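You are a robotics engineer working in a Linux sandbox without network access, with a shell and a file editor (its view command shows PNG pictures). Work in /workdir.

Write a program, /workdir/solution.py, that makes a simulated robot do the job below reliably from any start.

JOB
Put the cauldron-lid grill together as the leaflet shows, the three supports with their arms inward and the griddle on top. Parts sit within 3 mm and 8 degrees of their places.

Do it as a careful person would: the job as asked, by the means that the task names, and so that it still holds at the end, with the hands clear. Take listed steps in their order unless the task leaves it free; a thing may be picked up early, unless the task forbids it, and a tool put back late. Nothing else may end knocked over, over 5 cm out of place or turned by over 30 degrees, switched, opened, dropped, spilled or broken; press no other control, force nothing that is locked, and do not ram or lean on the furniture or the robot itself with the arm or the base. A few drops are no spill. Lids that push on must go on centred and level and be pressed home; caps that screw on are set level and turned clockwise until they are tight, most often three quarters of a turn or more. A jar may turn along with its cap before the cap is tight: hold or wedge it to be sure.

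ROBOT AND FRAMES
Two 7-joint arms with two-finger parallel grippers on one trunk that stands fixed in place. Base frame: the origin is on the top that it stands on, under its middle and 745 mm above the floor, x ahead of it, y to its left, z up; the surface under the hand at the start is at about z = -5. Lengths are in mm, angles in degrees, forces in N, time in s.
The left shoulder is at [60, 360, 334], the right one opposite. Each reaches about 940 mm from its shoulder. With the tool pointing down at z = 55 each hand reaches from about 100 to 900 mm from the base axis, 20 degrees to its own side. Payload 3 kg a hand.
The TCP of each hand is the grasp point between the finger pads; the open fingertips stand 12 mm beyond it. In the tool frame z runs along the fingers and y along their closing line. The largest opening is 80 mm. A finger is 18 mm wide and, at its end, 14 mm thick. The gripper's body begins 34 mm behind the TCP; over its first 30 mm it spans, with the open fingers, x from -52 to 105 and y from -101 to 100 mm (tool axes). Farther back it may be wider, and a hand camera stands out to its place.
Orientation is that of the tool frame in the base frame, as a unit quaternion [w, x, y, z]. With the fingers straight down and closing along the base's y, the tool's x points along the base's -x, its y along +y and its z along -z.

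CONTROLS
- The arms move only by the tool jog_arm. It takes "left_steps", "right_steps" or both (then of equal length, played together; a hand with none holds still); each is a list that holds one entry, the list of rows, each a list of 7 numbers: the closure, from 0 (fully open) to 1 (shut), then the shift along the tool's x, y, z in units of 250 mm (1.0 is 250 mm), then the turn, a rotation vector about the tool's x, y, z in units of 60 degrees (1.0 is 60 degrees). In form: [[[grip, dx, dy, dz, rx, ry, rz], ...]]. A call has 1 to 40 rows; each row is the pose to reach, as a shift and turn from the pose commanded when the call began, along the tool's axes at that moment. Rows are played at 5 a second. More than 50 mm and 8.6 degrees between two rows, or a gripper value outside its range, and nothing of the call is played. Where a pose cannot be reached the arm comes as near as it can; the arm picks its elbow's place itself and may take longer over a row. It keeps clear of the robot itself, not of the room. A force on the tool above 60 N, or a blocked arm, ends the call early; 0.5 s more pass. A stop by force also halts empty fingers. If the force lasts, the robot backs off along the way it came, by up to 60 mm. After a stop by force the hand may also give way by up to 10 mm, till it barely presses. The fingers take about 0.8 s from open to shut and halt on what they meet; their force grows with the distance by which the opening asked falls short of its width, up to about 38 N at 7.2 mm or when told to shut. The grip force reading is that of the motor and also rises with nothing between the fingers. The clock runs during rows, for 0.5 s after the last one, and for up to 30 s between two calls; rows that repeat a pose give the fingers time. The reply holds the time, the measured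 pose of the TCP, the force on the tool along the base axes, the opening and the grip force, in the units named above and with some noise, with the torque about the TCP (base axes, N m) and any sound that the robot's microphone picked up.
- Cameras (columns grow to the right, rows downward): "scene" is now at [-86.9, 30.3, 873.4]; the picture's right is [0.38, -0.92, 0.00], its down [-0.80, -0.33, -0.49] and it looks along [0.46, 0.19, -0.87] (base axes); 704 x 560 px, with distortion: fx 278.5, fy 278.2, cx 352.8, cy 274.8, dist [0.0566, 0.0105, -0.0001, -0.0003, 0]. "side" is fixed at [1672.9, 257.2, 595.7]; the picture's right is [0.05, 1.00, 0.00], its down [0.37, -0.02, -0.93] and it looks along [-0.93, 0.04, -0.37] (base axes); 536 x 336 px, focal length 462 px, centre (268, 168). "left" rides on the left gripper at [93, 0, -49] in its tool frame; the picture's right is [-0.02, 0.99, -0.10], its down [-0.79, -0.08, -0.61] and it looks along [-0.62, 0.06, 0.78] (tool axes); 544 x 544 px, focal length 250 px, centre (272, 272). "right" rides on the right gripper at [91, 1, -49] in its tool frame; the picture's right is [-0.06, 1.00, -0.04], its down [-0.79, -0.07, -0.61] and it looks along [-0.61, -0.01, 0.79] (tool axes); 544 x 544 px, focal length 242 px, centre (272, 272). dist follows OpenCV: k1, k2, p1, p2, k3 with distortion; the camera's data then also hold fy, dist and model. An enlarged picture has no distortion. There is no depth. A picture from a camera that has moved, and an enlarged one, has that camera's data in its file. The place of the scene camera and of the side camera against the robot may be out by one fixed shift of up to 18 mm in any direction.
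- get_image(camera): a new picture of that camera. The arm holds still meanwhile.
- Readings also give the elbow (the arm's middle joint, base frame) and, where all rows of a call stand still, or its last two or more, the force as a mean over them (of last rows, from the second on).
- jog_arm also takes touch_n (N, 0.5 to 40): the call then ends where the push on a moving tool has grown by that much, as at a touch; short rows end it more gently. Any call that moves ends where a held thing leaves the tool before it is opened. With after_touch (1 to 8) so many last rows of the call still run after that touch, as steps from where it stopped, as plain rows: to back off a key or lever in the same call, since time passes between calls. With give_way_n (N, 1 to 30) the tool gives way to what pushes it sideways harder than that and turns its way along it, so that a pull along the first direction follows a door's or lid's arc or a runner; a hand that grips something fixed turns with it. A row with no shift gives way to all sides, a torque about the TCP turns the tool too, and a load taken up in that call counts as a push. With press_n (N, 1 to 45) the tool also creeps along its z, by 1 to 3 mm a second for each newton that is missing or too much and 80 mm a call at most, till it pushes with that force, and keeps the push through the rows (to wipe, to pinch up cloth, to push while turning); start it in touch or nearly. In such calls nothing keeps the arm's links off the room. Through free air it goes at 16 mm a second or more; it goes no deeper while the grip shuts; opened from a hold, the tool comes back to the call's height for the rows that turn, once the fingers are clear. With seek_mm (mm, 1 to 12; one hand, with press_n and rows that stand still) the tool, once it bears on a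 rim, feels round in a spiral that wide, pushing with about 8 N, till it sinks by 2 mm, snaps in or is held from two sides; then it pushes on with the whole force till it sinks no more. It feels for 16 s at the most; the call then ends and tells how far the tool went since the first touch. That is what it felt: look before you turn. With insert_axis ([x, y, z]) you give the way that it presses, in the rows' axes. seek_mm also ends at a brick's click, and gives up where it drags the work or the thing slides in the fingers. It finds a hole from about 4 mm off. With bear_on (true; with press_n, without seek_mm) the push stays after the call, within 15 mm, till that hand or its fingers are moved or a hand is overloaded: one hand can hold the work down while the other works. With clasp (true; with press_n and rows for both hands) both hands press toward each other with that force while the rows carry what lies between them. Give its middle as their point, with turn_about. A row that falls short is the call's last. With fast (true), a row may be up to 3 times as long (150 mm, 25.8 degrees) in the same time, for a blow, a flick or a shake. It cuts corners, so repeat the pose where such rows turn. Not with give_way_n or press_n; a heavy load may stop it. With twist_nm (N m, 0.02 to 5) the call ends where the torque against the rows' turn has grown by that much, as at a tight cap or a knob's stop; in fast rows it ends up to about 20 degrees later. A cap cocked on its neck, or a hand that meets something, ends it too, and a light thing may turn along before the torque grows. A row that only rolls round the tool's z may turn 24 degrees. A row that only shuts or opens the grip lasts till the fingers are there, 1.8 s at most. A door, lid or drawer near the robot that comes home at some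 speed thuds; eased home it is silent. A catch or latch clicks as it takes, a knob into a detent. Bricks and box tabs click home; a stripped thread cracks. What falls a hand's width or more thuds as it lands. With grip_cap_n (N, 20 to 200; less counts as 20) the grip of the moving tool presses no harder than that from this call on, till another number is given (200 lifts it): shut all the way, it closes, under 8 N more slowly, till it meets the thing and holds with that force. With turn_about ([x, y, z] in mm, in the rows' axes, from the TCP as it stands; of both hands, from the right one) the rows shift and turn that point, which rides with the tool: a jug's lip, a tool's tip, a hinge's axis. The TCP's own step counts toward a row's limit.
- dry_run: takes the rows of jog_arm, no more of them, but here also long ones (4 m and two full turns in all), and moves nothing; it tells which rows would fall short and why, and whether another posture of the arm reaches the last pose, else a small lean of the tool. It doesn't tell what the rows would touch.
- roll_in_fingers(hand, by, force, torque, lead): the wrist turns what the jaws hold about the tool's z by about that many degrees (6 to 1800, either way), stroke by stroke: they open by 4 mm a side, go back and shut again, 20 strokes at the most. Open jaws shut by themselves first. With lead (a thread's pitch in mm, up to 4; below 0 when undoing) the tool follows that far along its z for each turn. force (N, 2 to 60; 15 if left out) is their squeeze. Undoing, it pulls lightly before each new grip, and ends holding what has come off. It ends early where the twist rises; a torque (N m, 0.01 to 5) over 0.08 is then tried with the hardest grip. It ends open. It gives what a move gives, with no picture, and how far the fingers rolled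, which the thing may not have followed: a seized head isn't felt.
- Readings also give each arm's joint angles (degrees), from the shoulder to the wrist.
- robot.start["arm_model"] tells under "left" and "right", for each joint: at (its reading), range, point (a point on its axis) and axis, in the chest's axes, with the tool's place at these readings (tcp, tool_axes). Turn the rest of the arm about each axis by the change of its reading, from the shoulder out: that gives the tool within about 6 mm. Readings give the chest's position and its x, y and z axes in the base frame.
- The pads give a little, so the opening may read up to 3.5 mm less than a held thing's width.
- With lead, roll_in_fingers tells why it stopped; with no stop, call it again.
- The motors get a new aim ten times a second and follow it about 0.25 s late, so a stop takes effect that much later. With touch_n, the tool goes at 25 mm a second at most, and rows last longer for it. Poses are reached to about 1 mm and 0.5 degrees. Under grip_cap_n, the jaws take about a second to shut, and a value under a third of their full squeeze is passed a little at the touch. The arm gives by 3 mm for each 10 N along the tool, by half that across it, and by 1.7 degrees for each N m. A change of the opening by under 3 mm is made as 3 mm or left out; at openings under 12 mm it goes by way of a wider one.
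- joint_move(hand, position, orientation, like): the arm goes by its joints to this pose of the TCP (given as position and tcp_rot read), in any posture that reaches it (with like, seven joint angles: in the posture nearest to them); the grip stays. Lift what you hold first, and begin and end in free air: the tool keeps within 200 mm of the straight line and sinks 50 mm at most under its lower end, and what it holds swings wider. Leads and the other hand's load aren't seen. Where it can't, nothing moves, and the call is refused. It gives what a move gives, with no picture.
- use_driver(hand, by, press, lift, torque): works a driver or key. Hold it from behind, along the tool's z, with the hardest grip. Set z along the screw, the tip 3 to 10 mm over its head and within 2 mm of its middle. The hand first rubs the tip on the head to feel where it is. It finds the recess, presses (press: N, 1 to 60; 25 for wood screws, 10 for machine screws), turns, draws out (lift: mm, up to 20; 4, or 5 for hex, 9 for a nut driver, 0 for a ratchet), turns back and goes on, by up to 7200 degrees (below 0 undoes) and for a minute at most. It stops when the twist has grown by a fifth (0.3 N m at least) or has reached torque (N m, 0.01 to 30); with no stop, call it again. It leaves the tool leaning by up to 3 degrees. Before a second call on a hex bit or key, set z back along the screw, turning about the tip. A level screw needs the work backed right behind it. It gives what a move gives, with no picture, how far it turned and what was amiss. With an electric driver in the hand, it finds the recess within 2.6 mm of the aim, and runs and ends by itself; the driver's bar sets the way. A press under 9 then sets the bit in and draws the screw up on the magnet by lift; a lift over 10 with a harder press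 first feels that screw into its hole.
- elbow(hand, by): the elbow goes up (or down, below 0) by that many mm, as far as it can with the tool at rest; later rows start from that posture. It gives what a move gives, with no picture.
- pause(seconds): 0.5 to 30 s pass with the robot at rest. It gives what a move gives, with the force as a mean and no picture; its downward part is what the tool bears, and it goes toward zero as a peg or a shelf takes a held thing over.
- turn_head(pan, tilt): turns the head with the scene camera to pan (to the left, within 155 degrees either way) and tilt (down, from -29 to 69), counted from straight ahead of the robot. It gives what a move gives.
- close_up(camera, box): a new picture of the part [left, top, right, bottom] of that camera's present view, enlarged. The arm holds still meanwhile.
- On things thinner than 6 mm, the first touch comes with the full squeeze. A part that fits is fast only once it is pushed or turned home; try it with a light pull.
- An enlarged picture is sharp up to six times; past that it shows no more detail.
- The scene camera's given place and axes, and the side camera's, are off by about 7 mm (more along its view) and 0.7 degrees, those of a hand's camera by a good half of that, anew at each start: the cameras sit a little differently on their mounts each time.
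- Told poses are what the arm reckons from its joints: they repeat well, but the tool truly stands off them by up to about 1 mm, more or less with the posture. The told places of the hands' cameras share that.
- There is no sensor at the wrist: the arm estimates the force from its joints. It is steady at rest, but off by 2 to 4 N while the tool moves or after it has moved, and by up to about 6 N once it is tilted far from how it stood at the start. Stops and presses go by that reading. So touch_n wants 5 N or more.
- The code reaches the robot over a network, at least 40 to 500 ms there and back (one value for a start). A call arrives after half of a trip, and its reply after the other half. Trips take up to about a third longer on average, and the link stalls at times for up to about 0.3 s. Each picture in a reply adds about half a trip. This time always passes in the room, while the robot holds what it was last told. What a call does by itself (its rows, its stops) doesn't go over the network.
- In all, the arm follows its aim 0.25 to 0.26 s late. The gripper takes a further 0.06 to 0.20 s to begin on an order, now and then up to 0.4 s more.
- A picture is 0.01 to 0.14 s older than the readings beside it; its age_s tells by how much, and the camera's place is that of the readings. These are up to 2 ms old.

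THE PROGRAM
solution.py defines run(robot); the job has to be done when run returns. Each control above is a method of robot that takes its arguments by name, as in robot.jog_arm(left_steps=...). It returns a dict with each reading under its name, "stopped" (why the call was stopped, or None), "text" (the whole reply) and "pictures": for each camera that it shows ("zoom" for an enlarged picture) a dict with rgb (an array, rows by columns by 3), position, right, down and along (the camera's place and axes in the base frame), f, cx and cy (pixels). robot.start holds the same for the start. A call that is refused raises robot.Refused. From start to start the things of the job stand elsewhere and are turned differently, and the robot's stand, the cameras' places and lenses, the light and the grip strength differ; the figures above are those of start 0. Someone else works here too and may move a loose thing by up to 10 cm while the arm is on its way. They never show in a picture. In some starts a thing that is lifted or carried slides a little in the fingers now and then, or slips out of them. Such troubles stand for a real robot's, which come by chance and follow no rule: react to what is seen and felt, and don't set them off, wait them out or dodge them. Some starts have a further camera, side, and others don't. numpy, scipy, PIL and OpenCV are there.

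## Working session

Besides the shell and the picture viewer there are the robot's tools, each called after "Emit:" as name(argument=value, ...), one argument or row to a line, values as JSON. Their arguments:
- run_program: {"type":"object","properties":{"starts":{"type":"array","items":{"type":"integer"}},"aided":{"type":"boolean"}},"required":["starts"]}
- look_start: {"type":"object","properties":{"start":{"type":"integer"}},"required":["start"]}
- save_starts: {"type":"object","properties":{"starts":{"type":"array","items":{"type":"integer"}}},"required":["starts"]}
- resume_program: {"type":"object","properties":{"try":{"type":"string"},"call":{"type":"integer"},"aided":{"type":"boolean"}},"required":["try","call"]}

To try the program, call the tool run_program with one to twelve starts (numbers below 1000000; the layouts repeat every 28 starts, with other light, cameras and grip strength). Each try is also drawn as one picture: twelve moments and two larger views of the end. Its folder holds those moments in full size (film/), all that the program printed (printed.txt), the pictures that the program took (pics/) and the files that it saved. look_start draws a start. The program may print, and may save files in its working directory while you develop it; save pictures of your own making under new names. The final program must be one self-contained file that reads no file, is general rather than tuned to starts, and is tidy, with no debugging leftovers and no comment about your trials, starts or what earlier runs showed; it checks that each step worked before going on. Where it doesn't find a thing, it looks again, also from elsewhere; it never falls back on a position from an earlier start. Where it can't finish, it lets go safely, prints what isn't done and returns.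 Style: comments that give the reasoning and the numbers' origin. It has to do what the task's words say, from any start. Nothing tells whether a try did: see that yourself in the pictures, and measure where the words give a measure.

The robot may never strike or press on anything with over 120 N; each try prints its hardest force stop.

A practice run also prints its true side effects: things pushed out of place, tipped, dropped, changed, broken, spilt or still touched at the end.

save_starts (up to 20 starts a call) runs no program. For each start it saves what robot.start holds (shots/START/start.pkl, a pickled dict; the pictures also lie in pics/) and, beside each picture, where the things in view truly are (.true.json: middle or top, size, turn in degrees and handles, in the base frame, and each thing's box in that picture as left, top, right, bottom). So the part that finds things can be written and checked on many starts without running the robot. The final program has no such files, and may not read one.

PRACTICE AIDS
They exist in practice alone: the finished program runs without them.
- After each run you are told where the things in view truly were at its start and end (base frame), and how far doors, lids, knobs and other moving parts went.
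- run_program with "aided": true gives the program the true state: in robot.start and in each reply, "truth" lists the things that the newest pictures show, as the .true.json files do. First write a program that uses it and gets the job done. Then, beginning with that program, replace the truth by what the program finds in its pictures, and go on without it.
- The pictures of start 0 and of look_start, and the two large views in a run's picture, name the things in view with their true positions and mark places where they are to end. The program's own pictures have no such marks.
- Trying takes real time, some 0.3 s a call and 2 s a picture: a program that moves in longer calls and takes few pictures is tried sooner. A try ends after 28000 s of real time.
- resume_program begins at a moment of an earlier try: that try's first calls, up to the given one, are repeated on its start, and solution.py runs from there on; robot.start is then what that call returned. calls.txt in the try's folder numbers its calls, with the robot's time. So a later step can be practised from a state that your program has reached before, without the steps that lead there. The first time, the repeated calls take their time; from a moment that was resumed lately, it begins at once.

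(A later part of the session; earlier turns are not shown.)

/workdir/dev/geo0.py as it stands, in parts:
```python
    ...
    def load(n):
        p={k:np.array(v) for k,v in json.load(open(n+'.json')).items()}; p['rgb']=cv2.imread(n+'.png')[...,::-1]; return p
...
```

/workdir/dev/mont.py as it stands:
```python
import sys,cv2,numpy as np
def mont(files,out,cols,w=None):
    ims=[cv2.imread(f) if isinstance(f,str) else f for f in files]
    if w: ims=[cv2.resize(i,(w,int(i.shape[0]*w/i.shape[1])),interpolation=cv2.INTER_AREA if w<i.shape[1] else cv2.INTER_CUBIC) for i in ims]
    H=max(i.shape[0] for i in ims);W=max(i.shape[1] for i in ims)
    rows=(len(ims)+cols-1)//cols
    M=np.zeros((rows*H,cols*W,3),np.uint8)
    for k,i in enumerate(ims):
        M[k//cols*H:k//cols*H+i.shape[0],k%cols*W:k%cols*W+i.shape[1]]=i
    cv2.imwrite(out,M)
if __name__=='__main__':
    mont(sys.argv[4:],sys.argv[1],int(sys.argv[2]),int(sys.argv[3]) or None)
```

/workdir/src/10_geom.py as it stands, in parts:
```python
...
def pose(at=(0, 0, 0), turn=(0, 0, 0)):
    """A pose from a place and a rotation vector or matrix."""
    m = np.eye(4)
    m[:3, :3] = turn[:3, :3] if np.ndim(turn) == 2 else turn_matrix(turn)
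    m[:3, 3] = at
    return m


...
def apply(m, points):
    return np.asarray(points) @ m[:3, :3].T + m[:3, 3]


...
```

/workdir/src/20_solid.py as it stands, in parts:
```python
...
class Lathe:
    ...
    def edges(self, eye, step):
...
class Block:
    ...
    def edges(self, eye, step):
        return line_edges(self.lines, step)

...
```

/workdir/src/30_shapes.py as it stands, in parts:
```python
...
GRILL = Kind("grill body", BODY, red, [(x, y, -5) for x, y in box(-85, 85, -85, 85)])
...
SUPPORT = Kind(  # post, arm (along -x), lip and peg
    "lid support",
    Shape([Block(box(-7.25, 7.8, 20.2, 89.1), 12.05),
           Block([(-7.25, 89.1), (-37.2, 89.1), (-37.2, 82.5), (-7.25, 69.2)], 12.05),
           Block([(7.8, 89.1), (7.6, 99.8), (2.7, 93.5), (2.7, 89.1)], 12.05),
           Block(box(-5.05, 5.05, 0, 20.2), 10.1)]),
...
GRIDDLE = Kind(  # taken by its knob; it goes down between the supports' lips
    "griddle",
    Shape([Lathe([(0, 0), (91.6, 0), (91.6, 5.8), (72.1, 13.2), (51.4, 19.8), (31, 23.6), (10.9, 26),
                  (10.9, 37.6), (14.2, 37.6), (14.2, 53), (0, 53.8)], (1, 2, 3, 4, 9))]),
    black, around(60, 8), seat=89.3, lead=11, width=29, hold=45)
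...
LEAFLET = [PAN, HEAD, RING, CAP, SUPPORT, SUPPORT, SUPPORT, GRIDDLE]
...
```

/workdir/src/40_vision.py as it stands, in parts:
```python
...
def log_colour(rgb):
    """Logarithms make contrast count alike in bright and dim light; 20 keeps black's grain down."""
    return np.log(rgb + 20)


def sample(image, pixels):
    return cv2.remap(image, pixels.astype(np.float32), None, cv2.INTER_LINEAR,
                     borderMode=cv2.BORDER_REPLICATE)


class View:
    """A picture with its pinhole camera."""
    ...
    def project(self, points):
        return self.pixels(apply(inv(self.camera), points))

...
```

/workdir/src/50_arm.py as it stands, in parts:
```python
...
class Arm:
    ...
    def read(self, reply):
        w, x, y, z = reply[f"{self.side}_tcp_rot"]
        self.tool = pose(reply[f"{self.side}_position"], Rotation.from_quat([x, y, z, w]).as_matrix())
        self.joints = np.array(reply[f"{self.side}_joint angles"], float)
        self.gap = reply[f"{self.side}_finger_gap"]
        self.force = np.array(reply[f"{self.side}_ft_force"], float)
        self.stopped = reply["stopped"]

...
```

View /workdir/dev/m.png

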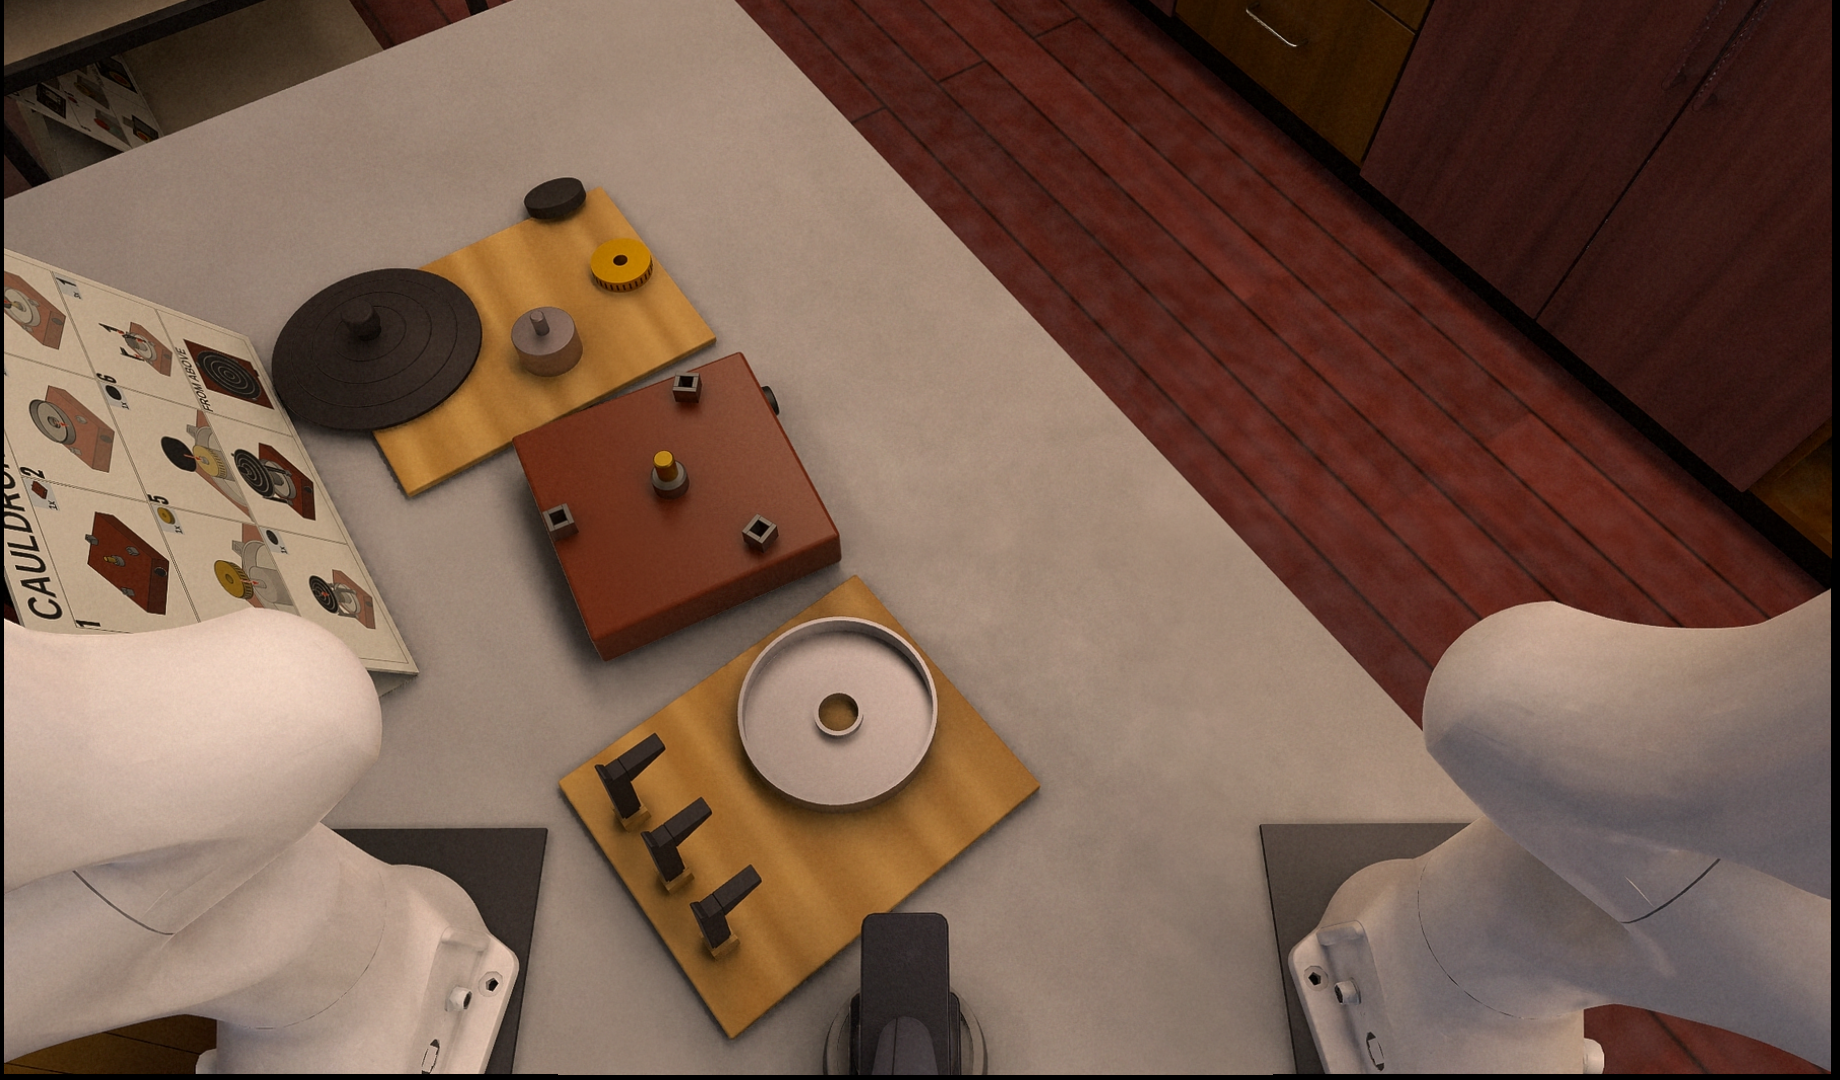

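Emit:
run_program(
  starts=[1,2,3,4,5,6,7,8,9,10,11,12],
  aided=true,
)

```text
start 1: the program ran to its end; ended at 12 s after 13 calls; force stops 0; side effects: none; picture: runs/011_start1/film.png
truly, at the start (base frame, mm): grill body middle [437.0, 155.0, 36.0], turned 132.0 degrees; drip pan middle [217.0, -18.0, 14.0], turned 55.0 degrees; burner head middle [651.0, 257.0, 29.0], turned -95.0 degrees; flame ring middle [732.0, 369.0, 11.0], turned 112.0 degrees; burner cap middle [465.0, 369.0, 11.0], turned 65.0 degrees; lid support middle [109.0, 57.0, 51.0], turned 132.0 degrees; lid support middle [149.0, 93.0, 51.0], turned 132.0 degrees; lid support middle [188.0, 130.0, 51.0], turned 132.0 degrees; cauldron lid griddle middle [580.0, 428.0, 30.0], turned -23.0 degrees; grill leaflet middle [389.0, 578.0, 122.0], turned 38.0 degrees; burner parts board middle [605.0, 353.0, -1.0], turned 43.0 degrees
truly, at the end (base frame, mm): grill body middle [437.0, 155.0, 36.0], turned 132.0 degrees; drip pan middle [217.0, -18.0, 14.0], turned 55.0 degrees; burner head middle [651.0, 257.0, 29.0], turned -95.0 degrees; flame ring middle [732.0, 369.0, 11.0], turned 112.0 degrees; burner cap middle [465.0, 369.0, 11.0], turned 65.0 degrees; lid support middle [109.0, 57.0, 51.0], turned 132.0 degrees; lid support middle [149.0, 93.0, 51.0], turned 132.0 degrees; lid support middle [188.0, 130.0, 51.0], turned 132.0 degrees; cauldron lid griddle middle [580.0, 428.0, 30.0], turned -23.0 degrees

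start 2: the program ran to its end; ended at 11 s after 13 calls; force stops 0; side effects: none; picture: runs/011_start2/film.png
truly, at the start (base frame, mm): grill body middle [499.0, -9.0, 42.0], turned -161.0 degrees; drip pan middle [242.0, -8.0, 19.0], turned 173.0 degrees; burner head middle [683.0, 7.0, 33.0], turned 37.0 degrees; flame ring middle [859.0, 114.0, 14.0], turned 78.0 degrees; burner cap middle [758.0, 30.0, 14.0], turned 136.0 degrees; lid support middle [167.0, 160.0, 57.0], turned 92.0 degrees; lid support middle [224.0, 162.0, 57.0], turned 92.0 degrees; lid support middle [282.0, 164.0, 57.0], turned 92.0 degrees; cauldron lid griddle middle [744.0, 222.0, 34.0], turned 30.0 degrees; grill leaflet middle [656.0, 434.0, 124.0], turned 12.0 degrees
truly, at the end (base frame, mm): grill body middle [499.0, -9.0, 42.0], turned -161.0 degrees; drip pan middle [242.0, -8.0, 19.0], turned 173.0 degrees; burner head middle [683.0, 7.0, 33.0], turned 37.0 degrees; flame ring middle [859.0, 114.0, 14.0], turned 78.0 degrees; burner cap middle [758.0, 30.0, 14.0], turned 136.0 degrees; lid support middle [167.0, 160.0, 57.0], turned 92.0 degrees; lid support middle [224.0, 162.0, 57.0], turned 92.0 degrees; lid support middle [282.0, 164.0, 57.0], turned 92.0 degrees; cauldron lid griddle middle [744.0, 222.0, 34.0], turned 30.0 degrees

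start 3: the program ran to its end; ended at 15 s after 13 calls; force stops 0; side effects: none; picture: runs/011_start3/film.png
truly, at the start (base frame, mm): grill body middle [427.0, 157.0, 40.0], turned 30.0 degrees; drip pan middle [254.0, -55.0, 17.0], turned 14.0 degrees; burner head middle [593.0, 190.0, 31.0], turned 2.0 degrees; flame ring middle [501.0, 350.0, 12.0], turned 74.0 degrees; burner cap middle [695.0, 267.0, 12.0], turned -147.0 degrees; lid support middle [104.0, 108.0, 56.0], turned 122.0 degrees; lid support middle [153.0, 138.0, 56.0], turned 122.0 degrees; lid support middle [201.0, 168.0, 56.0], turned 122.0 degrees; cauldron lid griddle middle [684.0, 426.0, 32.0], turned -179.0 degrees; grill leaflet middle [450.0, 546.0, 124.0], turned 31.0 degrees; burner parts board middle [646.0, 325.0, 0.0], turned 29.0 degrees
truly, at the end (base frame, mm): grill body middle [427.0, 157.0, 40.0], turned 30.0 degrees; drip pan middle [254.0, -55.0, 17.0], turned 14.0 degrees; burner head middle [593.0, 190.0, 31.0], turned 2.0 degrees; flame ring middle [501.0, 350.0, 12.0], turned 74.0 degrees; burner cap middle [695.0, 267.0, 12.0], turned -147.0 degrees; lid support middle [104.0, 108.0, 56.0], turned 122.0 degrees; lid support middle [153.0, 138.0, 56.0], turned 122.0 degrees; lid support middle [201.0, 168.0, 56.0], turned 122.0 degrees; cauldron lid griddle middle [684.0, 426.0, 32.0], turned -179.0 degrees

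start 4: the program ran to its end; ended at 11 s after 13 calls; force stops 0; side effects: none; picture: runs/011_start4/film.png
truly, at the start (base frame, mm): grill body middle [473.0, -114.0, 39.0], turned -11.0 degrees; drip pan middle [181.0, -127.0, 15.0], turned -50.0 degrees; burner head middle [628.0, -279.0, 29.0], turned -54.0 degrees; flame ring middle [714.0, -258.0, 9.0], turned 30.0 degrees; burner cap middle [815.0, -301.0, 9.0], turned -9.0 degrees; lid support middle [179.0, 65.0, 55.0], turned 74.0 degrees; lid support middle [236.0, 49.0, 55.0], turned 74.0 degrees; lid support middle [293.0, 33.0, 55.0], turned 74.0 degrees; cauldron lid griddle middle [828.0, -131.0, 30.0], turned 50.0 degrees; grill leaflet middle [762.0, 133.0, 127.0], turned -14.0 degrees; burner parts board middle [721.0, -173.0, -3.0], turned -11.0 degrees
truly, at the end (base frame, mm): grill body middle [473.0, -114.0, 39.0], turned -11.0 degrees; drip pan middle [181.0, -127.0, 15.0], turned -50.0 degrees; burner head middle [628.0, -279.0, 29.0], turned -54.0 degrees; flame ring middle [714.0, -258.0, 9.0], turned 30.0 degrees; burner cap middle [815.0, -301.0, 9.0], turned -9.0 degrees; lid support middle [179.0, 65.0, 55.0], turned 74.0 degrees; lid support middle [236.0, 49.0, 55.0], turned 74.0 degrees; lid support middle [293.0, 33.0, 55.0], turned 74.0 degrees; cauldron lid griddle middle [828.0, -131.0, 30.0], turned 50.0 degrees

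start 5: the program ran to its end; ended at 15 s after 13 calls; force stops 0; side effects: none; picture: runs/011_start5/film.png
truly, at the start (base frame, mm): grill body middle [426.0, 173.0, 32.0], turned 32.0 degrees; drip pan middle [324.0, -61.0, 11.0], turned -104.0 degrees; burner head middle [615.0, 260.0, 24.0], turned 38.0 degrees; flame ring middle [712.0, 285.0, 7.0], turned -63.0 degrees; burner cap middle [757.0, 341.0, 7.0], turned 99.0 degrees; lid support middle [153.0, 63.0, 46.0], turned 121.0 degrees; lid support middle [196.0, 89.0, 46.0], turned 121.0 degrees; lid support middle [240.0, 115.0, 45.0], turned 121.0 degrees; cauldron lid griddle middle [689.0, 476.0, 25.0], turned 4.0 degrees; grill leaflet middle [468.0, 591.0, 117.0], turned 37.0 degrees; burner parts board middle [635.0, 374.0, -4.0], turned 32.0 degrees
truly, at the end (base frame, mm): grill body middle [426.0, 173.0, 32.0], turned 32.0 degrees; drip pan middle [324.0, -61.0, 11.0], turned -104.0 degrees; burner head middle [615.0, 260.0, 24.0], turned 38.0 degrees; flame ring middle [712.0, 285.0, 7.0], turned -63.0 degrees; burner cap middle [757.0, 341.0, 7.0], turned 99.0 degrees; lid support middle [153.0, 63.0, 46.0], turned 121.0 degrees; lid support middle [196.0, 89.0, 46.0], turned 121.0 degrees; lid support middle [240.0, 115.0, 45.0], turned 121.0 degrees; cauldron lid griddle middle [689.0, 476.0, 25.0], turned 4.0 degrees

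start 6: the program ran to its end; ended at 14 s after 13 calls; force stops 0; side effects: none; picture: runs/011_start6/film.png
truly, at the start (base frame, mm): grill body middle [564.0, 87.0, 39.0], turned 10.0 degrees; drip pan middle [260.0, -35.0, 16.0], turned -149.0 degrees; burner head middle [751.0, 55.0, 31.0], turned -87.0 degrees; flame ring middle [890.0, 86.0, 12.0], turned 8.0 degrees; burner cap middle [707.0, 134.0, 12.0], turned 46.0 degrees; lid support middle [234.0, 118.0, 54.0], turned 100.0 degrees; lid support middle [289.0, 127.0, 54.0], turned 100.0 degrees; lid support middle [343.0, 137.0, 54.0], turned 100.0 degrees; cauldron lid griddle middle [859.0, 219.0, 32.0], turned -44.0 degrees; grill leaflet middle [747.0, 440.0, 125.0], turned 7.0 degrees; burner parts board middle [803.0, 166.0, 0.0], turned 8.0 degrees; grill parts board middle [303.0, 39.0, 8.0], turned 10.0 degrees
truly, at the end (base frame, mm): grill body middle [564.0, 87.0, 39.0], turned 10.0 degrees; drip pan middle [260.0, -35.0, 16.0], turned -149.0 degrees; burner head middle [751.0, 55.0, 31.0], turned -87.0 degrees; flame ring middle [890.0, 86.0, 12.0], turned 8.0 degrees; burner cap middle [707.0, 134.0, 12.0], turned 46.0 degrees; lid support middle [234.0, 118.0, 54.0], turned 100.0 degrees; lid support middle [289.0, 127.0, 54.0], turned 100.0 degrees; lid support middle [343.0, 137.0, 54.0], turned 100.0 degrees; cauldron lid griddle middle [859.0, 219.0, 32.0], turned -44.0 degrees

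start 7: the program ran to its end; ended at 11 s after 13 calls; force stops 0; side effects: none; picture: runs/011_start7/film.png
truly, at the start (base frame, mm): grill body middle [394.0, -248.0, 35.0], turned -36.0 degrees; drip pan middle [177.0, -186.0, 13.0], turned -54.0 degrees; burner head middle [475.0, -385.0, 27.0], turned -8.0 degrees; flame ring middle [649.0, -500.0, 9.0], turned -162.0 degrees; burner cap middle [565.0, -460.0, 9.0], turned 74.0 degrees; lid support middle [182.0, -9.0, 49.0], turned 61.0 degrees; lid support middle [229.0, -35.0, 49.0], turned 61.0 degrees; lid support middle [276.0, -61.0, 49.0], turned 61.0 degrees; cauldron lid griddle middle [714.0, -312.0, 28.0], turned -54.0 degrees; grill leaflet middle [744.0, -97.0, 118.0], turned -32.0 degrees; burner parts board middle [635.0, -365.0, -3.0], turned -32.0 degrees
truly, at the end (base frame, mm): grill body middle [394.0, -248.0, 35.0], turned -36.0 degrees; drip pan middle [177.0, -186.0, 13.0], turned -54.0 degrees; burner head middle [475.0, -385.0, 27.0], turned -8.0 degrees; flame ring middle [649.0, -500.0, 9.0], turned -162.0 degrees; burner cap middle [565.0, -460.0, 9.0], turned 74.0 degrees; lid support middle [182.0, -9.0, 49.0], turned 61.0 degrees; lid support middle [229.0, -35.0, 49.0], turned 61.0 degrees; lid support middle [276.0, -61.0, 49.0], turned 61.0 degrees; cauldron lid griddle middle [714.0, -312.0, 28.0], turned -54.0 degrees

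start 8: the program ran to its end; ended at 12 s after 13 calls; force stops 0; side effects: none; picture: runs/011_start8/film.png
truly, at the start (base frame, mm): grill body middle [411.0, 109.0, 37.0], turned 119.0 degrees; drip pan middle [166.0, 3.0, 16.0], turned -144.0 degrees; burner head middle [559.0, 244.0, 30.0], turned 119.0 degrees; flame ring middle [466.0, 365.0, 12.0], turned -117.0 degrees; burner cap middle [656.0, 272.0, 12.0], turned -16.0 degrees; lid support middle [67.0, 135.0, 52.0], turned 121.0 degrees; lid support middle [113.0, 163.0, 52.0], turned 121.0 degrees; lid support middle [158.0, 190.0, 52.0], turned 121.0 degrees; cauldron lid griddle middle [618.0, 469.0, 31.0], turned -29.0 degrees; grill leaflet middle [373.0, 596.0, 124.0], turned 32.0 degrees; burner parts board middle [584.0, 353.0, 1.0], turned 32.0 degrees
truly, at the end (base frame, mm): grill body middle [411.0, 109.0, 37.0], turned 119.0 degrees; drip pan middle [166.0, 3.0, 16.0], turned -144.0 degrees; burner head middle [559.0, 244.0, 30.0], turned 119.0 degrees; flame ring middle [466.0, 365.0, 12.0], turned -117.0 degrees; burner cap middle [656.0, 272.0, 12.0], turned -16.0 degrees; lid support middle [67.0, 135.0, 52.0], turned 121.0 degrees; lid support middle [113.0, 163.0, 52.0], turned 121.0 degrees; lid support middle [158.0, 190.0, 52.0], turned 121.0 degrees; cauldron lid griddle middle [618.0, 469.0, 31.0], turned -29.0 degrees

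start 9: the program ran to its end; ended at 14 s after 13 calls; force stops 0; side effects: none; picture: runs/011_start9/film.png
truly, at the start (base frame, mm): grill body middle [426.0, -124.0, 33.0], turned -14.0 degrees; drip pan middle [148.0, -42.0, 11.0], turned 83.0 degrees; burner head middle [553.0, -235.0, 25.0], turned -14.0 degrees; flame ring middle [744.0, -301.0, 8.0], turned -173.0 degrees; burner cap middle [675.0, -276.0, 8.0], turned 2.0 degrees; lid support middle [199.0, 69.0, 47.0], turned 73.0 degrees; lid support middle [248.0, 54.0, 47.0], turned 73.0 degrees; lid support middle [298.0, 39.0, 47.0], turned 73.0 degrees; cauldron lid griddle middle [723.0, -76.0, 26.0], turned 48.0 degrees; grill leaflet middle [741.0, 124.0, 116.0], turned -14.0 degrees; burner parts board middle [698.0, -153.0, -3.0], turned -17.0 degrees; grill parts board middle [224.0, -26.0, 4.0], turned -17.0 degrees
truly, at the end (base frame, mm): grill body middle [426.0, -124.0, 33.0], turned -14.0 degrees; drip pan middle [148.0, -42.0, 11.0], turned 83.0 degrees; burner head middle [553.0, -235.0, 25.0], turned -14.0 degrees; flame ring middle [744.0, -301.0, 8.0], turned -173.0 degrees; burner cap middle [675.0, -276.0, 8.0], turned 2.0 degrees; lid support middle [199.0, 69.0, 47.0], turned 73.0 degrees; lid support middle [248.0, 54.0, 47.0], turned 73.0 degrees; lid support middle [298.0, 39.0, 47.0], turned 73.0 degrees; cauldron lid griddle middle [723.0, -76.0, 26.0], turned 48.0 degrees

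start 10: the program ran to its end; ended at 10 s after 13 calls; force stops 0; side effects: none; picture: runs/011_start10/film.png
truly, at the start (base frame, mm): grill body middle [368.0, -289.0, 38.0], turned -42.0 degrees; drip pan middle [155.0, -35.0, 16.0], turned 71.0 degrees; burner head middle [588.0, -149.0, 27.0], turned -138.0 degrees; flame ring middle [559.0, -316.0, 13.0], turned 164.0 degrees; burner cap middle [670.0, -501.0, 13.0], turned -151.0 degrees; lid support middle [236.0, 68.0, 52.0], turned 56.0 degrees; lid support middle [280.0, 39.0, 52.0], turned 56.0 degrees; lid support middle [323.0, 10.0, 52.0], turned 56.0 degrees; cauldron lid griddle middle [714.0, -292.0, 31.0], turned -108.0 degrees; burner parts board middle [629.0, -336.0, 2.0], turned -31.0 degrees; grill leaflet middle [767.0, -92.0, 127.0], turned -35.0 degrees; grill parts board middle [233.0, -31.0, 9.0], turned -34.0 degrees
truly, at the end (base frame, mm): grill body middle [368.0, -289.0, 38.0], turned -42.0 degrees; drip pan middle [155.0, -35.0, 16.0], turned 71.0 degrees; burner head middle [588.0, -149.0, 27.0], turned -138.0 degrees; flame ring middle [559.0, -316.0, 13.0], turned 164.0 degrees; burner cap middle [670.0, -501.0, 13.0], turned -151.0 degrees; lid support middle [236.0, 68.0, 52.0], turned 56.0 degrees; lid support middle [280.0, 39.0, 52.0], turned 56.0 degrees; lid support middle [323.0, 10.0, 52.0], turned 56.0 degrees; cauldron lid griddle middle [714.0, -292.0, 31.0], turned -108.0 degrees

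start 11: the program ran to its end; ended at 11 s after 13 calls; force stops 0; side effects: none; picture: runs/011_start11/film.png
truly, at the start (base frame, mm): grill body middle [485.0, -139.0, 33.0], turned -5.0 degrees; drip pan middle [190.0, -106.0, 10.0], turned 173.0 degrees; burner head middle [660.0, -204.0, 25.0], turned 155.0 degrees; flame ring middle [678.0, -99.0, 8.0], turned 85.0 degrees; burner cap middle [722.0, 16.0, 8.0], turned 171.0 degrees; lid support middle [272.0, 106.0, 47.0], turned 65.0 degrees; lid support middle [319.0, 84.0, 47.0], turned 65.0 degrees; lid support middle [366.0, 61.0, 47.0], turned 65.0 degrees; cauldron lid griddle middle [843.0, -100.0, 26.0], turned 20.0 degrees; grill leaflet middle [802.0, 161.0, 125.0], turned -9.0 degrees; grill parts board middle [283.0, 8.0, 4.0], turned -25.0 degrees
truly, at the end (base frame, mm): grill body middle [485.0, -139.0, 33.0], turned -5.0 degrees; drip pan middle [190.0, -106.0, 10.0], turned 173.0 degrees; burner head middle [660.0, -204.0, 25.0], turned 155.0 degrees; flame ring middle [678.0, -99.0, 8.0], turned 85.0 degrees; burner cap middle [722.0, 16.0, 8.0], turned 171.0 degrees; lid support middle [272.0, 106.0, 47.0], turned 65.0 degrees; lid support middle [319.0, 84.0, 47.0], turned 65.0 degrees; lid support middle [366.0, 61.0, 47.0], turned 65.0 degrees; cauldron lid griddle middle [843.0, -100.0, 26.0], turned 20.0 degrees

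start 12: the program ran to its end; ended at 14 s after 13 calls; force stops 0; side effects: none; picture: runs/011_start12/film.png
truly, at the start (base frame, mm): grill body middle [357.0, -242.0, 42.0], turned -43.0 degrees; drip pan middle [175.0, -106.0, 18.0], turned -105.0 degrees; burner head middle [414.0, -428.0, 33.0], turned 60.0 degrees; flame ring middle [570.0, -536.0, 13.0], turned -78.0 degrees; burner cap middle [486.0, -496.0, 13.0], turned 25.0 degrees; lid support middle [219.0, 49.0, 58.0], turned 47.0 degrees; lid support middle [262.0, 9.0, 58.0], turned 47.0 degrees; lid support middle [306.0, -31.0, 58.0], turned 47.0 degrees; cauldron lid griddle middle [592.0, -334.0, 34.0], turned -8.0 degrees; burner parts board middle [553.0, -409.0, 1.0], turned -35.0 degrees; grill leaflet middle [744.0, -169.0, 127.0], turned -44.0 degrees; grill parts board middle [198.0, -61.0, 10.0], turned -43.0 degrees
truly, at the end (base frame, mm): grill body middle [357.0, -242.0, 42.0], turned -43.0 degrees; drip pan middle [175.0, -106.0, 18.0], turned -105.0 degrees; burner head middle [414.0, -428.0, 33.0], turned 60.0 degrees; flame ring middle [570.0, -536.0, 13.0], turned -78.0 degrees; burner cap middle [486.0, -496.0, 13.0], turned 25.0 degrees; lid support middle [219.0, 49.0, 58.0], turned 47.0 degrees; lid support middle [262.0, 9.0, 58.0], turned 47.0 degrees; lid support middle [306.0, -31.0, 58.0], turned 47.0 degrees; cauldron lid griddle middle [592.0, -334.0, 34.0], turned -8.0 degrees
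```

Emit:
run_program(
  starts=[14,17,19,20,22,25],
  aided=true,
)

```text
start 14: the program ran to its end; ended at 11 s after 13 calls; force stops 0; side effects: none; picture: runs/012_start14/film.png
truly, at the start (base frame, mm): grill body middle [376.0, -204.0, 35.0], turned -38.0 degrees; drip pan middle [134.0, -110.0, 12.0], turned -114.0 degrees; burner head middle [415.0, -375.0, 22.0], turned -131.0 degrees; flame ring middle [579.0, -426.0, 7.0], turned 178.0 degrees; burner cap middle [607.0, -509.0, 7.0], turned -13.0 degrees; lid support middle [212.0, 59.0, 50.0], turned 52.0 degrees; lid support middle [256.0, 24.0, 50.0], turned 52.0 degrees; lid support middle [300.0, -10.0, 50.0], turned 52.0 degrees; cauldron lid griddle middle [680.0, -308.0, 27.0], turned -45.0 degrees; grill leaflet middle [741.0, -71.0, 115.0], turned -39.0 degrees; burner parts board middle [599.0, -345.0, -5.0], turned -36.0 degrees
truly, at the end (base frame, mm): grill body middle [376.0, -204.0, 35.0], turned -38.0 degrees; drip pan middle [134.0, -110.0, 12.0], turned -114.0 degrees; burner head middle [415.0, -375.0, 22.0], turned -131.0 degrees; flame ring middle [579.0, -426.0, 7.0], turned 178.0 degrees; burner cap middle [607.0, -509.0, 7.0], turned -13.0 degrees; lid support middle [212.0, 59.0, 50.0], turned 52.0 degrees; lid support middle [256.0, 24.0, 50.0], turned 52.0 degrees; lid support middle [300.0, -10.0, 50.0], turned 52.0 degrees; cauldron lid griddle middle [680.0, -308.0, 27.0], turned -45.0 degrees

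start 17: the program ran to its end; ended at 9 s after 13 calls; force stops 0; side effects: none; picture: runs/012_start17/film.png
truly, at the start (base frame, mm): grill body middle [523.0, 100.0, 37.0], turned 3.0 degrees; drip pan middle [253.0, -44.0, 15.0], turned -127.0 degrees; burner head middle [593.0, 275.0, 24.0], turned 54.0 degrees; flame ring middle [758.0, 62.0, 11.0], turned -61.0 degrees; burner cap middle [850.0, 94.0, 12.0], turned 127.0 degrees; lid support middle [159.0, 151.0, 51.0], turned 105.0 degrees; lid support middle [210.0, 164.0, 51.0], turned 105.0 degrees; lid support middle [261.0, 178.0, 51.0], turned 105.0 degrees; cauldron lid griddle middle [817.0, 255.0, 30.0], turned -116.0 degrees; grill leaflet middle [654.0, 457.0, 118.0], turned 16.0 degrees
truly, at the end (base frame, mm): grill body middle [523.0, 100.0, 37.0], turned 3.0 degrees; drip pan middle [253.0, -44.0, 15.0], turned -127.0 degrees; burner head middle [593.0, 275.0, 24.0], turned 54.0 degrees; flame ring middle [758.0, 62.0, 11.0], turned -61.0 degrees; burner cap middle [850.0, 94.0, 12.0], turned 127.0 degrees; lid support middle [159.0, 151.0, 51.0], turned 105.0 degrees; lid support middle [210.0, 164.0, 51.0], turned 105.0 degrees; lid support middle [261.0, 178.0, 51.0], turned 105.0 degrees; cauldron lid griddle middle [817.0, 255.0, 30.0], turned -116.0 degrees

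start 19: the program ran to its end; ended at 12 s after 13 calls; force stops 0; side effects: none; picture: runs/012_start19/film.png
truly, at the start (base frame, mm): grill body middle [489.0, 94.0, 35.0], turned 10.0 degrees; drip pan middle [277.0, -12.0, 12.0], turned 166.0 degrees; burner head middle [686.0, 57.0, 25.0], turned -119.0 degrees; flame ring middle [784.0, 77.0, 7.0], turned -91.0 degrees; burner cap middle [889.0, 125.0, 3.0], turned -169.0 degrees; lid support middle [159.0, 105.0, 50.0], turned 106.0 degrees; lid support middle [212.0, 120.0, 50.0], turned 106.0 degrees; lid support middle [266.0, 136.0, 50.0], turned 106.0 degrees; cauldron lid griddle middle [788.0, 289.0, 26.0], turned 143.0 degrees; grill leaflet middle [645.0, 447.0, 116.0], turned 14.0 degrees
truly, at the end (base frame, mm): grill body middle [489.0, 94.0, 35.0], turned 10.0 degrees; drip pan middle [277.0, -12.0, 12.0], turned 166.0 degrees; burner head middle [686.0, 57.0, 25.0], turned -119.0 degrees; flame ring middle [784.0, 77.0, 7.0], turned -91.0 degrees; burner cap middle [889.0, 125.0, 3.0], turned -169.0 degrees; lid support middle [159.0, 105.0, 50.0], turned 106.0 degrees; lid support middle [212.0, 120.0, 50.0], turned 106.0 degrees; lid support middle [266.0, 136.0, 50.0], turned 106.0 degrees; cauldron lid griddle middle [788.0, 289.0, 26.0], turned 143.0 degrees

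start 20: the program ran to its end; ended at 12 s after 13 calls; force stops 0; side effects: none; picture: runs/012_start20/film.png
truly, at the start (base frame, mm): grill body middle [424.0, 202.0, 40.0], turned 41.0 degrees; drip pan middle [281.0, -14.0, 17.0], turned 81.0 degrees; burner head middle [599.0, 214.0, 27.0], turned -158.0 degrees; flame ring middle [680.0, 270.0, 13.0], turned -168.0 degrees; burner cap middle [723.0, 384.0, 13.0], turned 112.0 degrees; lid support middle [109.0, 119.0, 55.0], turned 128.0 degrees; lid support middle [153.0, 153.0, 55.0], turned 128.0 degrees; lid support middle [197.0, 187.0, 55.0], turned 128.0 degrees; cauldron lid griddle middle [604.0, 439.0, 32.0], turned 132.0 degrees; grill leaflet middle [477.0, 609.0, 121.0], turned 35.0 degrees
truly, at the end (base frame, mm): grill body middle [424.0, 202.0, 40.0], turned 41.0 degrees; drip pan middle [281.0, -14.0, 17.0], turned 81.0 degrees; burner head middle [599.0, 214.0, 27.0], turned -158.0 degrees; flame ring middle [680.0, 270.0, 13.0], turned -168.0 degrees; burner cap middle [723.0, 384.0, 13.0], turned 112.0 degrees; lid support middle [109.0, 119.0, 55.0], turned 128.0 degrees; lid support middle [153.0, 153.0, 55.0], turned 128.0 degrees; lid support middle [197.0, 187.0, 55.0], turned 128.0 degrees; cauldron lid griddle middle [604.0, 439.0, 32.0], turned 132.0 degrees

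start 22: the program ran to its end; ended at 11 s after 13 calls; force stops 0; side effects: none; picture: runs/012_start22/film.png
truly, at the start (base frame, mm): grill body middle [510.0, 120.0, 37.0], turned -174.0 degrees; drip pan middle [798.0, 253.0, 13.0], turned 157.0 degrees; burner head middle [289.0, 161.0, 27.0], turned 54.0 degrees; flame ring middle [214.0, 158.0, 8.0], turned 99.0 degrees; burner cap middle [145.0, 94.0, 8.0], turned -141.0 degrees; lid support middle [871.0, 90.0, 53.0], turned -80.0 degrees; lid support middle [813.0, 79.0, 53.0], turned -80.0 degrees; lid support middle [756.0, 68.0, 53.0], turned -80.0 degrees; cauldron lid griddle middle [257.0, -10.0, 28.0], turned 176.0 degrees; grill leaflet middle [419.0, -205.0, 113.0], turned -164.0 degrees
truly, at the end (base frame, mm): grill body middle [510.0, 120.0, 37.0], turned -174.0 degrees; drip pan middle [798.0, 253.0, 13.0], turned 157.0 degrees; burner head middle [289.0, 161.0, 27.0], turned 54.0 degrees; flame ring middle [214.0, 158.0, 8.0], turned 99.0 degrees; burner cap middle [145.0, 94.0, 8.0], turned -141.0 degrees; lid support middle [871.0, 90.0, 53.0], turned -80.0 degrees; lid support middle [813.0, 79.0, 53.0], turned -80.0 degrees; lid support middle [756.0, 68.0, 53.0], turned -80.0 degrees; cauldron lid griddle middle [257.0, -10.0, 28.0], turned 176.0 degrees

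start 25: the program ran to its end; ended at 11 s after 13 calls; force stops 0; side effects: none; picture: runs/012_start25/film.png
truly, at the start (base frame, mm): grill body middle [367.0, 218.0, 40.0], turned 31.0 degrees; drip pan middle [211.0, 66.0, 18.0], turned -87.0 degrees; burner head middle [579.0, 245.0, 33.0], turned 56.0 degrees; flame ring middle [532.0, 308.0, 15.0], turned -178.0 degrees; burner cap middle [717.0, 315.0, 12.0], turned 148.0 degrees; lid support middle [47.0, 145.0, 54.0], turned 127.0 degrees; lid support middle [89.0, 177.0, 54.0], turned 127.0 degrees; lid support middle [132.0, 209.0, 54.0], turned 127.0 degrees; cauldron lid griddle middle [572.0, 470.0, 34.0], turned -19.0 degrees; grill leaflet middle [401.0, 619.0, 130.0], turned 34.0 degrees; burner parts board middle [576.0, 384.0, 3.0], turned 41.0 degrees
truly, at the end (base frame, mm): grill body middle [367.0, 218.0, 40.0], turned 31.0 degrees; drip pan middle [211.0, 66.0, 18.0], turned -87.0 degrees; burner head middle [579.0, 245.0, 33.0], turned 56.0 degrees; flame ring middle [532.0, 308.0, 15.0], turned -178.0 degrees; burner cap middle [717.0, 315.0, 12.0], turned 148.0 degrees; lid support middle [47.0, 145.0, 54.0], turned 127.0 degrees; lid support middle [89.0, 177.0, 54.0], turned 127.0 degrees; lid support middle [132.0, 209.0, 54.0], turned 127.0 degrees; cauldron lid griddle middle [572.0, 470.0, 34.0], turned -19.0 degrees
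```

```bash
cd /workdir
python3 -c "
import pickle,cv2,glob,sys
sys.path.insert(0,'dev')
from mont import mont
ims=[]
for s in [1,2,4,5,6,7,10,11,12,14,22,25]:
    f=glob.glob('runs/01[12]_start%d/data.pkl'%s)[0]
    d=pickle.load(open(f,'rb'))
    im=d['view'][0][:,:,::-1].copy(); cv2.putText(im,str(s),(20,80),0,3,(0,255,0),5); ims.append(im)
mont(ims,'dev/m.png',3,600)
"
```

```text
(no output)
```

View /workdir/dev/m.png

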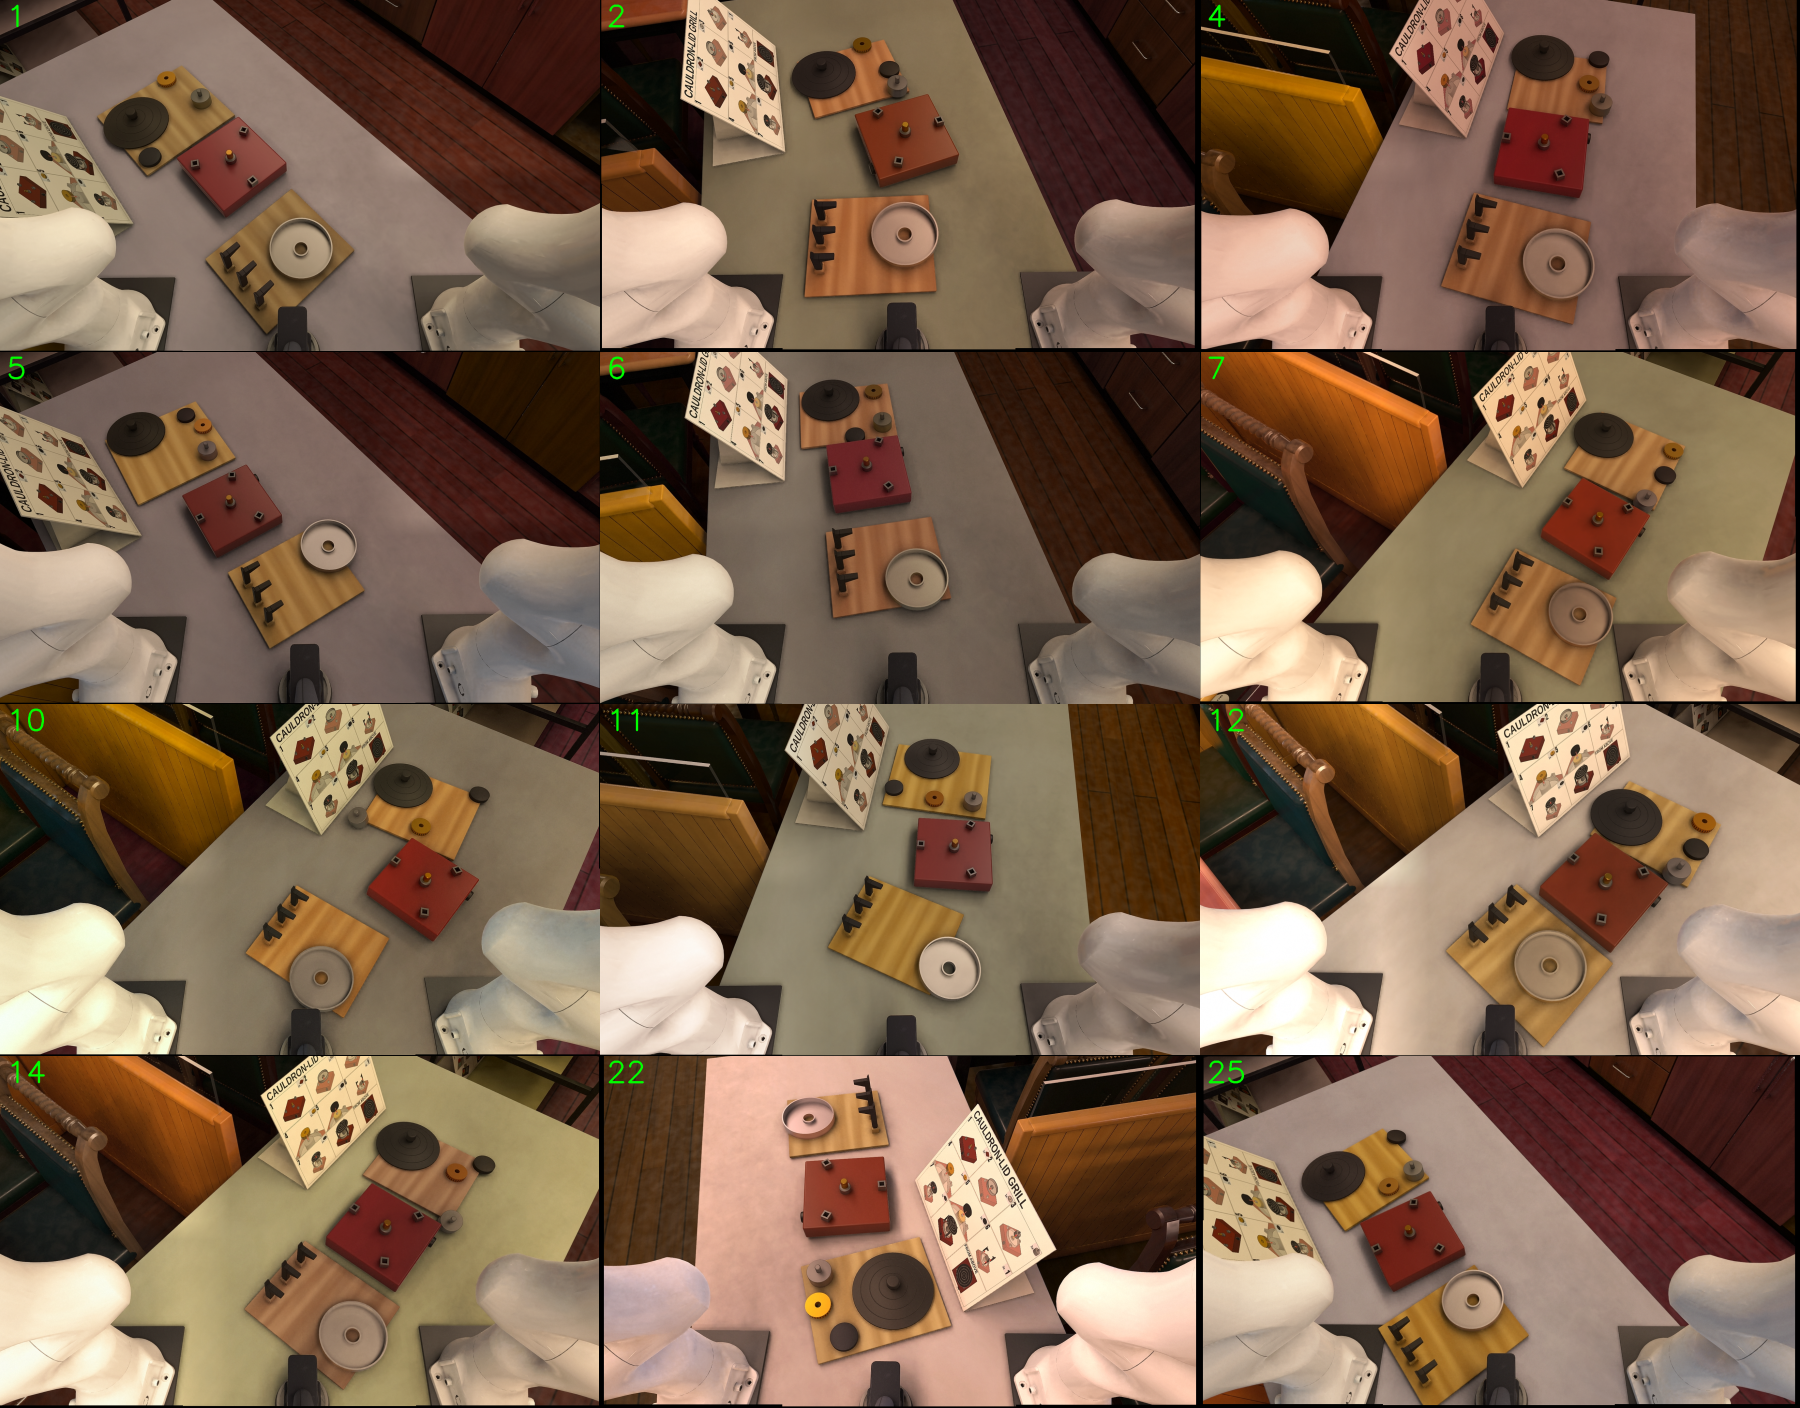

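```bash
cd /workdir && cat > dev/lib.py <<'E'
import sys,glob,pickle,time,re
sys.path.insert(0,'/workdir/dev')
for _f in sorted(glob.glob('/workdir/src/[1-9]*.py')):
    exec(compile(open(_f).read(),_f,'exec'))
from mont import mont
np.set_printoptions(precision=2,suppress=True,linewidth=160)
KINDS={k.name:k for k in LEAFLET}; KINDS['cauldron lid griddle']=GRIDDLE; KINDS['grill body']=GRILL
def mosaics(starts=None):
    fs=sorted(glob.glob('/workdir/runs/01[012]_start*/data.pkl'),key=lambda f:int(re.findall(r'start(\d+)',f)[0]))
    for f in fs:
        s=int(re.findall(r'start(\d+)',f)[0])
        if starts and s not in starts: continue
        d=pickle.load(open(f,'rb'))
        yield s,View(*d['view']),d['truth']
def draw(view,items,im=None,col=(0,255,0),up=1):
    if im is None: im=cv2.resize(view.rgb[:,:,::-1],None,fx=up,fy=up,interpolation=cv2.INTER_CUBIC)
    for shape,at in items:
        _,px,_=view.edges(shape,at,2.0)
        for p in px: cv2.circle(im,tuple(int(round(((v+.5)*up-.5))) for v in p),0 if up<2 else 1,col,-1)
    return im
E
cat > dev/t1.py <<'E'
exec(open('/workdir/dev/lib.py').read())
rows={}
for s,v,truth in mosaics():
    for t in truth:
        k=KINDS.get(t['name'])
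        if not k or k is SUPPORT: continue
        c=np.array(t['centre'],float)
        if k is GRILL: at=pose([c[0],c[1],t['foot_top_z'][1]-38],[0,0,t['yaw']]); pr=np.array(k.probes)*[.7,.7,1]
        else: at=pose([c[0],c[1],c[2]-t['size'][2]/2]); pr=k.probes
        col=log_colour(sample(v.image,v.project(apply(at,pr))[None]))[0]
        col=np.median(col,0)
        rows.setdefault(k.name,[]).append((s,col[0]-col[1],col[1]-col[2],np.exp(col.mean())))
for n,r in rows.items():
    r=np.array(r); print(n); print(' R-G',np.sort(r[:,1])); print(' G-B',np.sort(r[:,2])); print(' L',np.sort(r[:,3]).round())
E
python3 dev/t1.py
```

```text
grill body
 R-G [0.53 0.54 0.61 0.62 0.63 0.65 0.68 0.68 0.76 0.77 0.8  0.84 0.86 0.86 0.89 0.91 0.95 0.95 1.11]
 G-B [-0.05 -0.01  0.01  0.07  0.08  0.1   0.11  0.13  0.19  0.21  0.26  0.28  0.3   0.33  0.35  0.39  0.39  0.43  0.51]
 L [ 62.  67.  68.  69.  69.  69.  70.  71.  75.  78.  79.  81.  83.  85.  85.  88.  90.  97. 119.]
drip pan
 R-G [0.09 0.12 0.12 0.13 0.14 0.14 0.15 0.16 0.16 0.16 0.16 0.18 0.23 0.24 0.24 0.24 0.25 0.25 0.27]
 G-B [0.09 0.1  0.12 0.13 0.13 0.16 0.16 0.16 0.17 0.17 0.17 0.17 0.18 0.18 0.19 0.22 0.22 0.23 0.24]
 L [127. 131. 138. 142. 143. 147. 150. 151. 161. 163. 166. 172. 174. 174. 181. 181. 190. 195. 196.]
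burner head
 R-G [0.11 0.12 0.12 0.14 0.15 0.15 0.15 0.16 0.17 0.17 0.19 0.22 0.22 0.26 0.28 0.28 0.28 0.29 0.3 ]
 G-B [0.12 0.14 0.14 0.14 0.15 0.16 0.16 0.16 0.18 0.19 0.19 0.2  0.21 0.22 0.23 0.24 0.25 0.31 0.39]
 L [ 66.  81.  84.  88.  96.  97.  97.  99.  99. 100. 100. 104. 106. 108. 109. 110. 122. 128. 131.]
flame ring
 R-G [0.3  0.31 0.31 0.31 0.34 0.35 0.35 0.37 0.38 0.38 0.39 0.39 0.39 0.46 0.47 0.48 0.5  0.57 0.71]
 G-B [0.58 0.61 0.76 0.76 0.77 0.78 0.78 0.8  0.86 0.86 0.95 0.97 1.06 1.06 1.09 1.09 1.18 1.2  1.64]
 L [ 63.  65.  66.  71.  72.  73.  76.  77.  79.  80.  83.  83.  83.  84.  86.  89.  99. 107. 118.]
burner cap
 R-G [0.12 0.12 0.13 0.14 0.14 0.15 0.15 0.15 0.17 0.18 0.19 0.22 0.23 0.23 0.25 0.25 0.26 0.27 0.29]
 G-B [0.06 0.1  0.1  0.14 0.14 0.15 0.15 0.16 0.17 0.18 0.19 0.19 0.21 0.23 0.27 0.3  0.31 0.43 0.53]
 L [ 48.  49.  52.  54.  56.  59.  60.  60.  60.  62.  62.  64.  65.  70.  73.  91.  93. 103. 104.]
griddle
 R-G [0.07 0.11 0.12 0.12 0.12 0.13 0.13 0.14 0.14 0.15 0.17 0.18 0.18 0.18 0.18 0.21 0.21 0.24 0.24]
 G-B [0.1  0.1  0.11 0.11 0.11 0.12 0.12 0.13 0.14 0.16 0.16 0.17 0.18 0.18 0.2  0.23 0.24 0.24 0.24]
 L [50. 51. 52. 53. 53. 54. 55. 56. 56. 58. 58. 58. 59. 62. 63. 65. 67. 67. 71.]
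```

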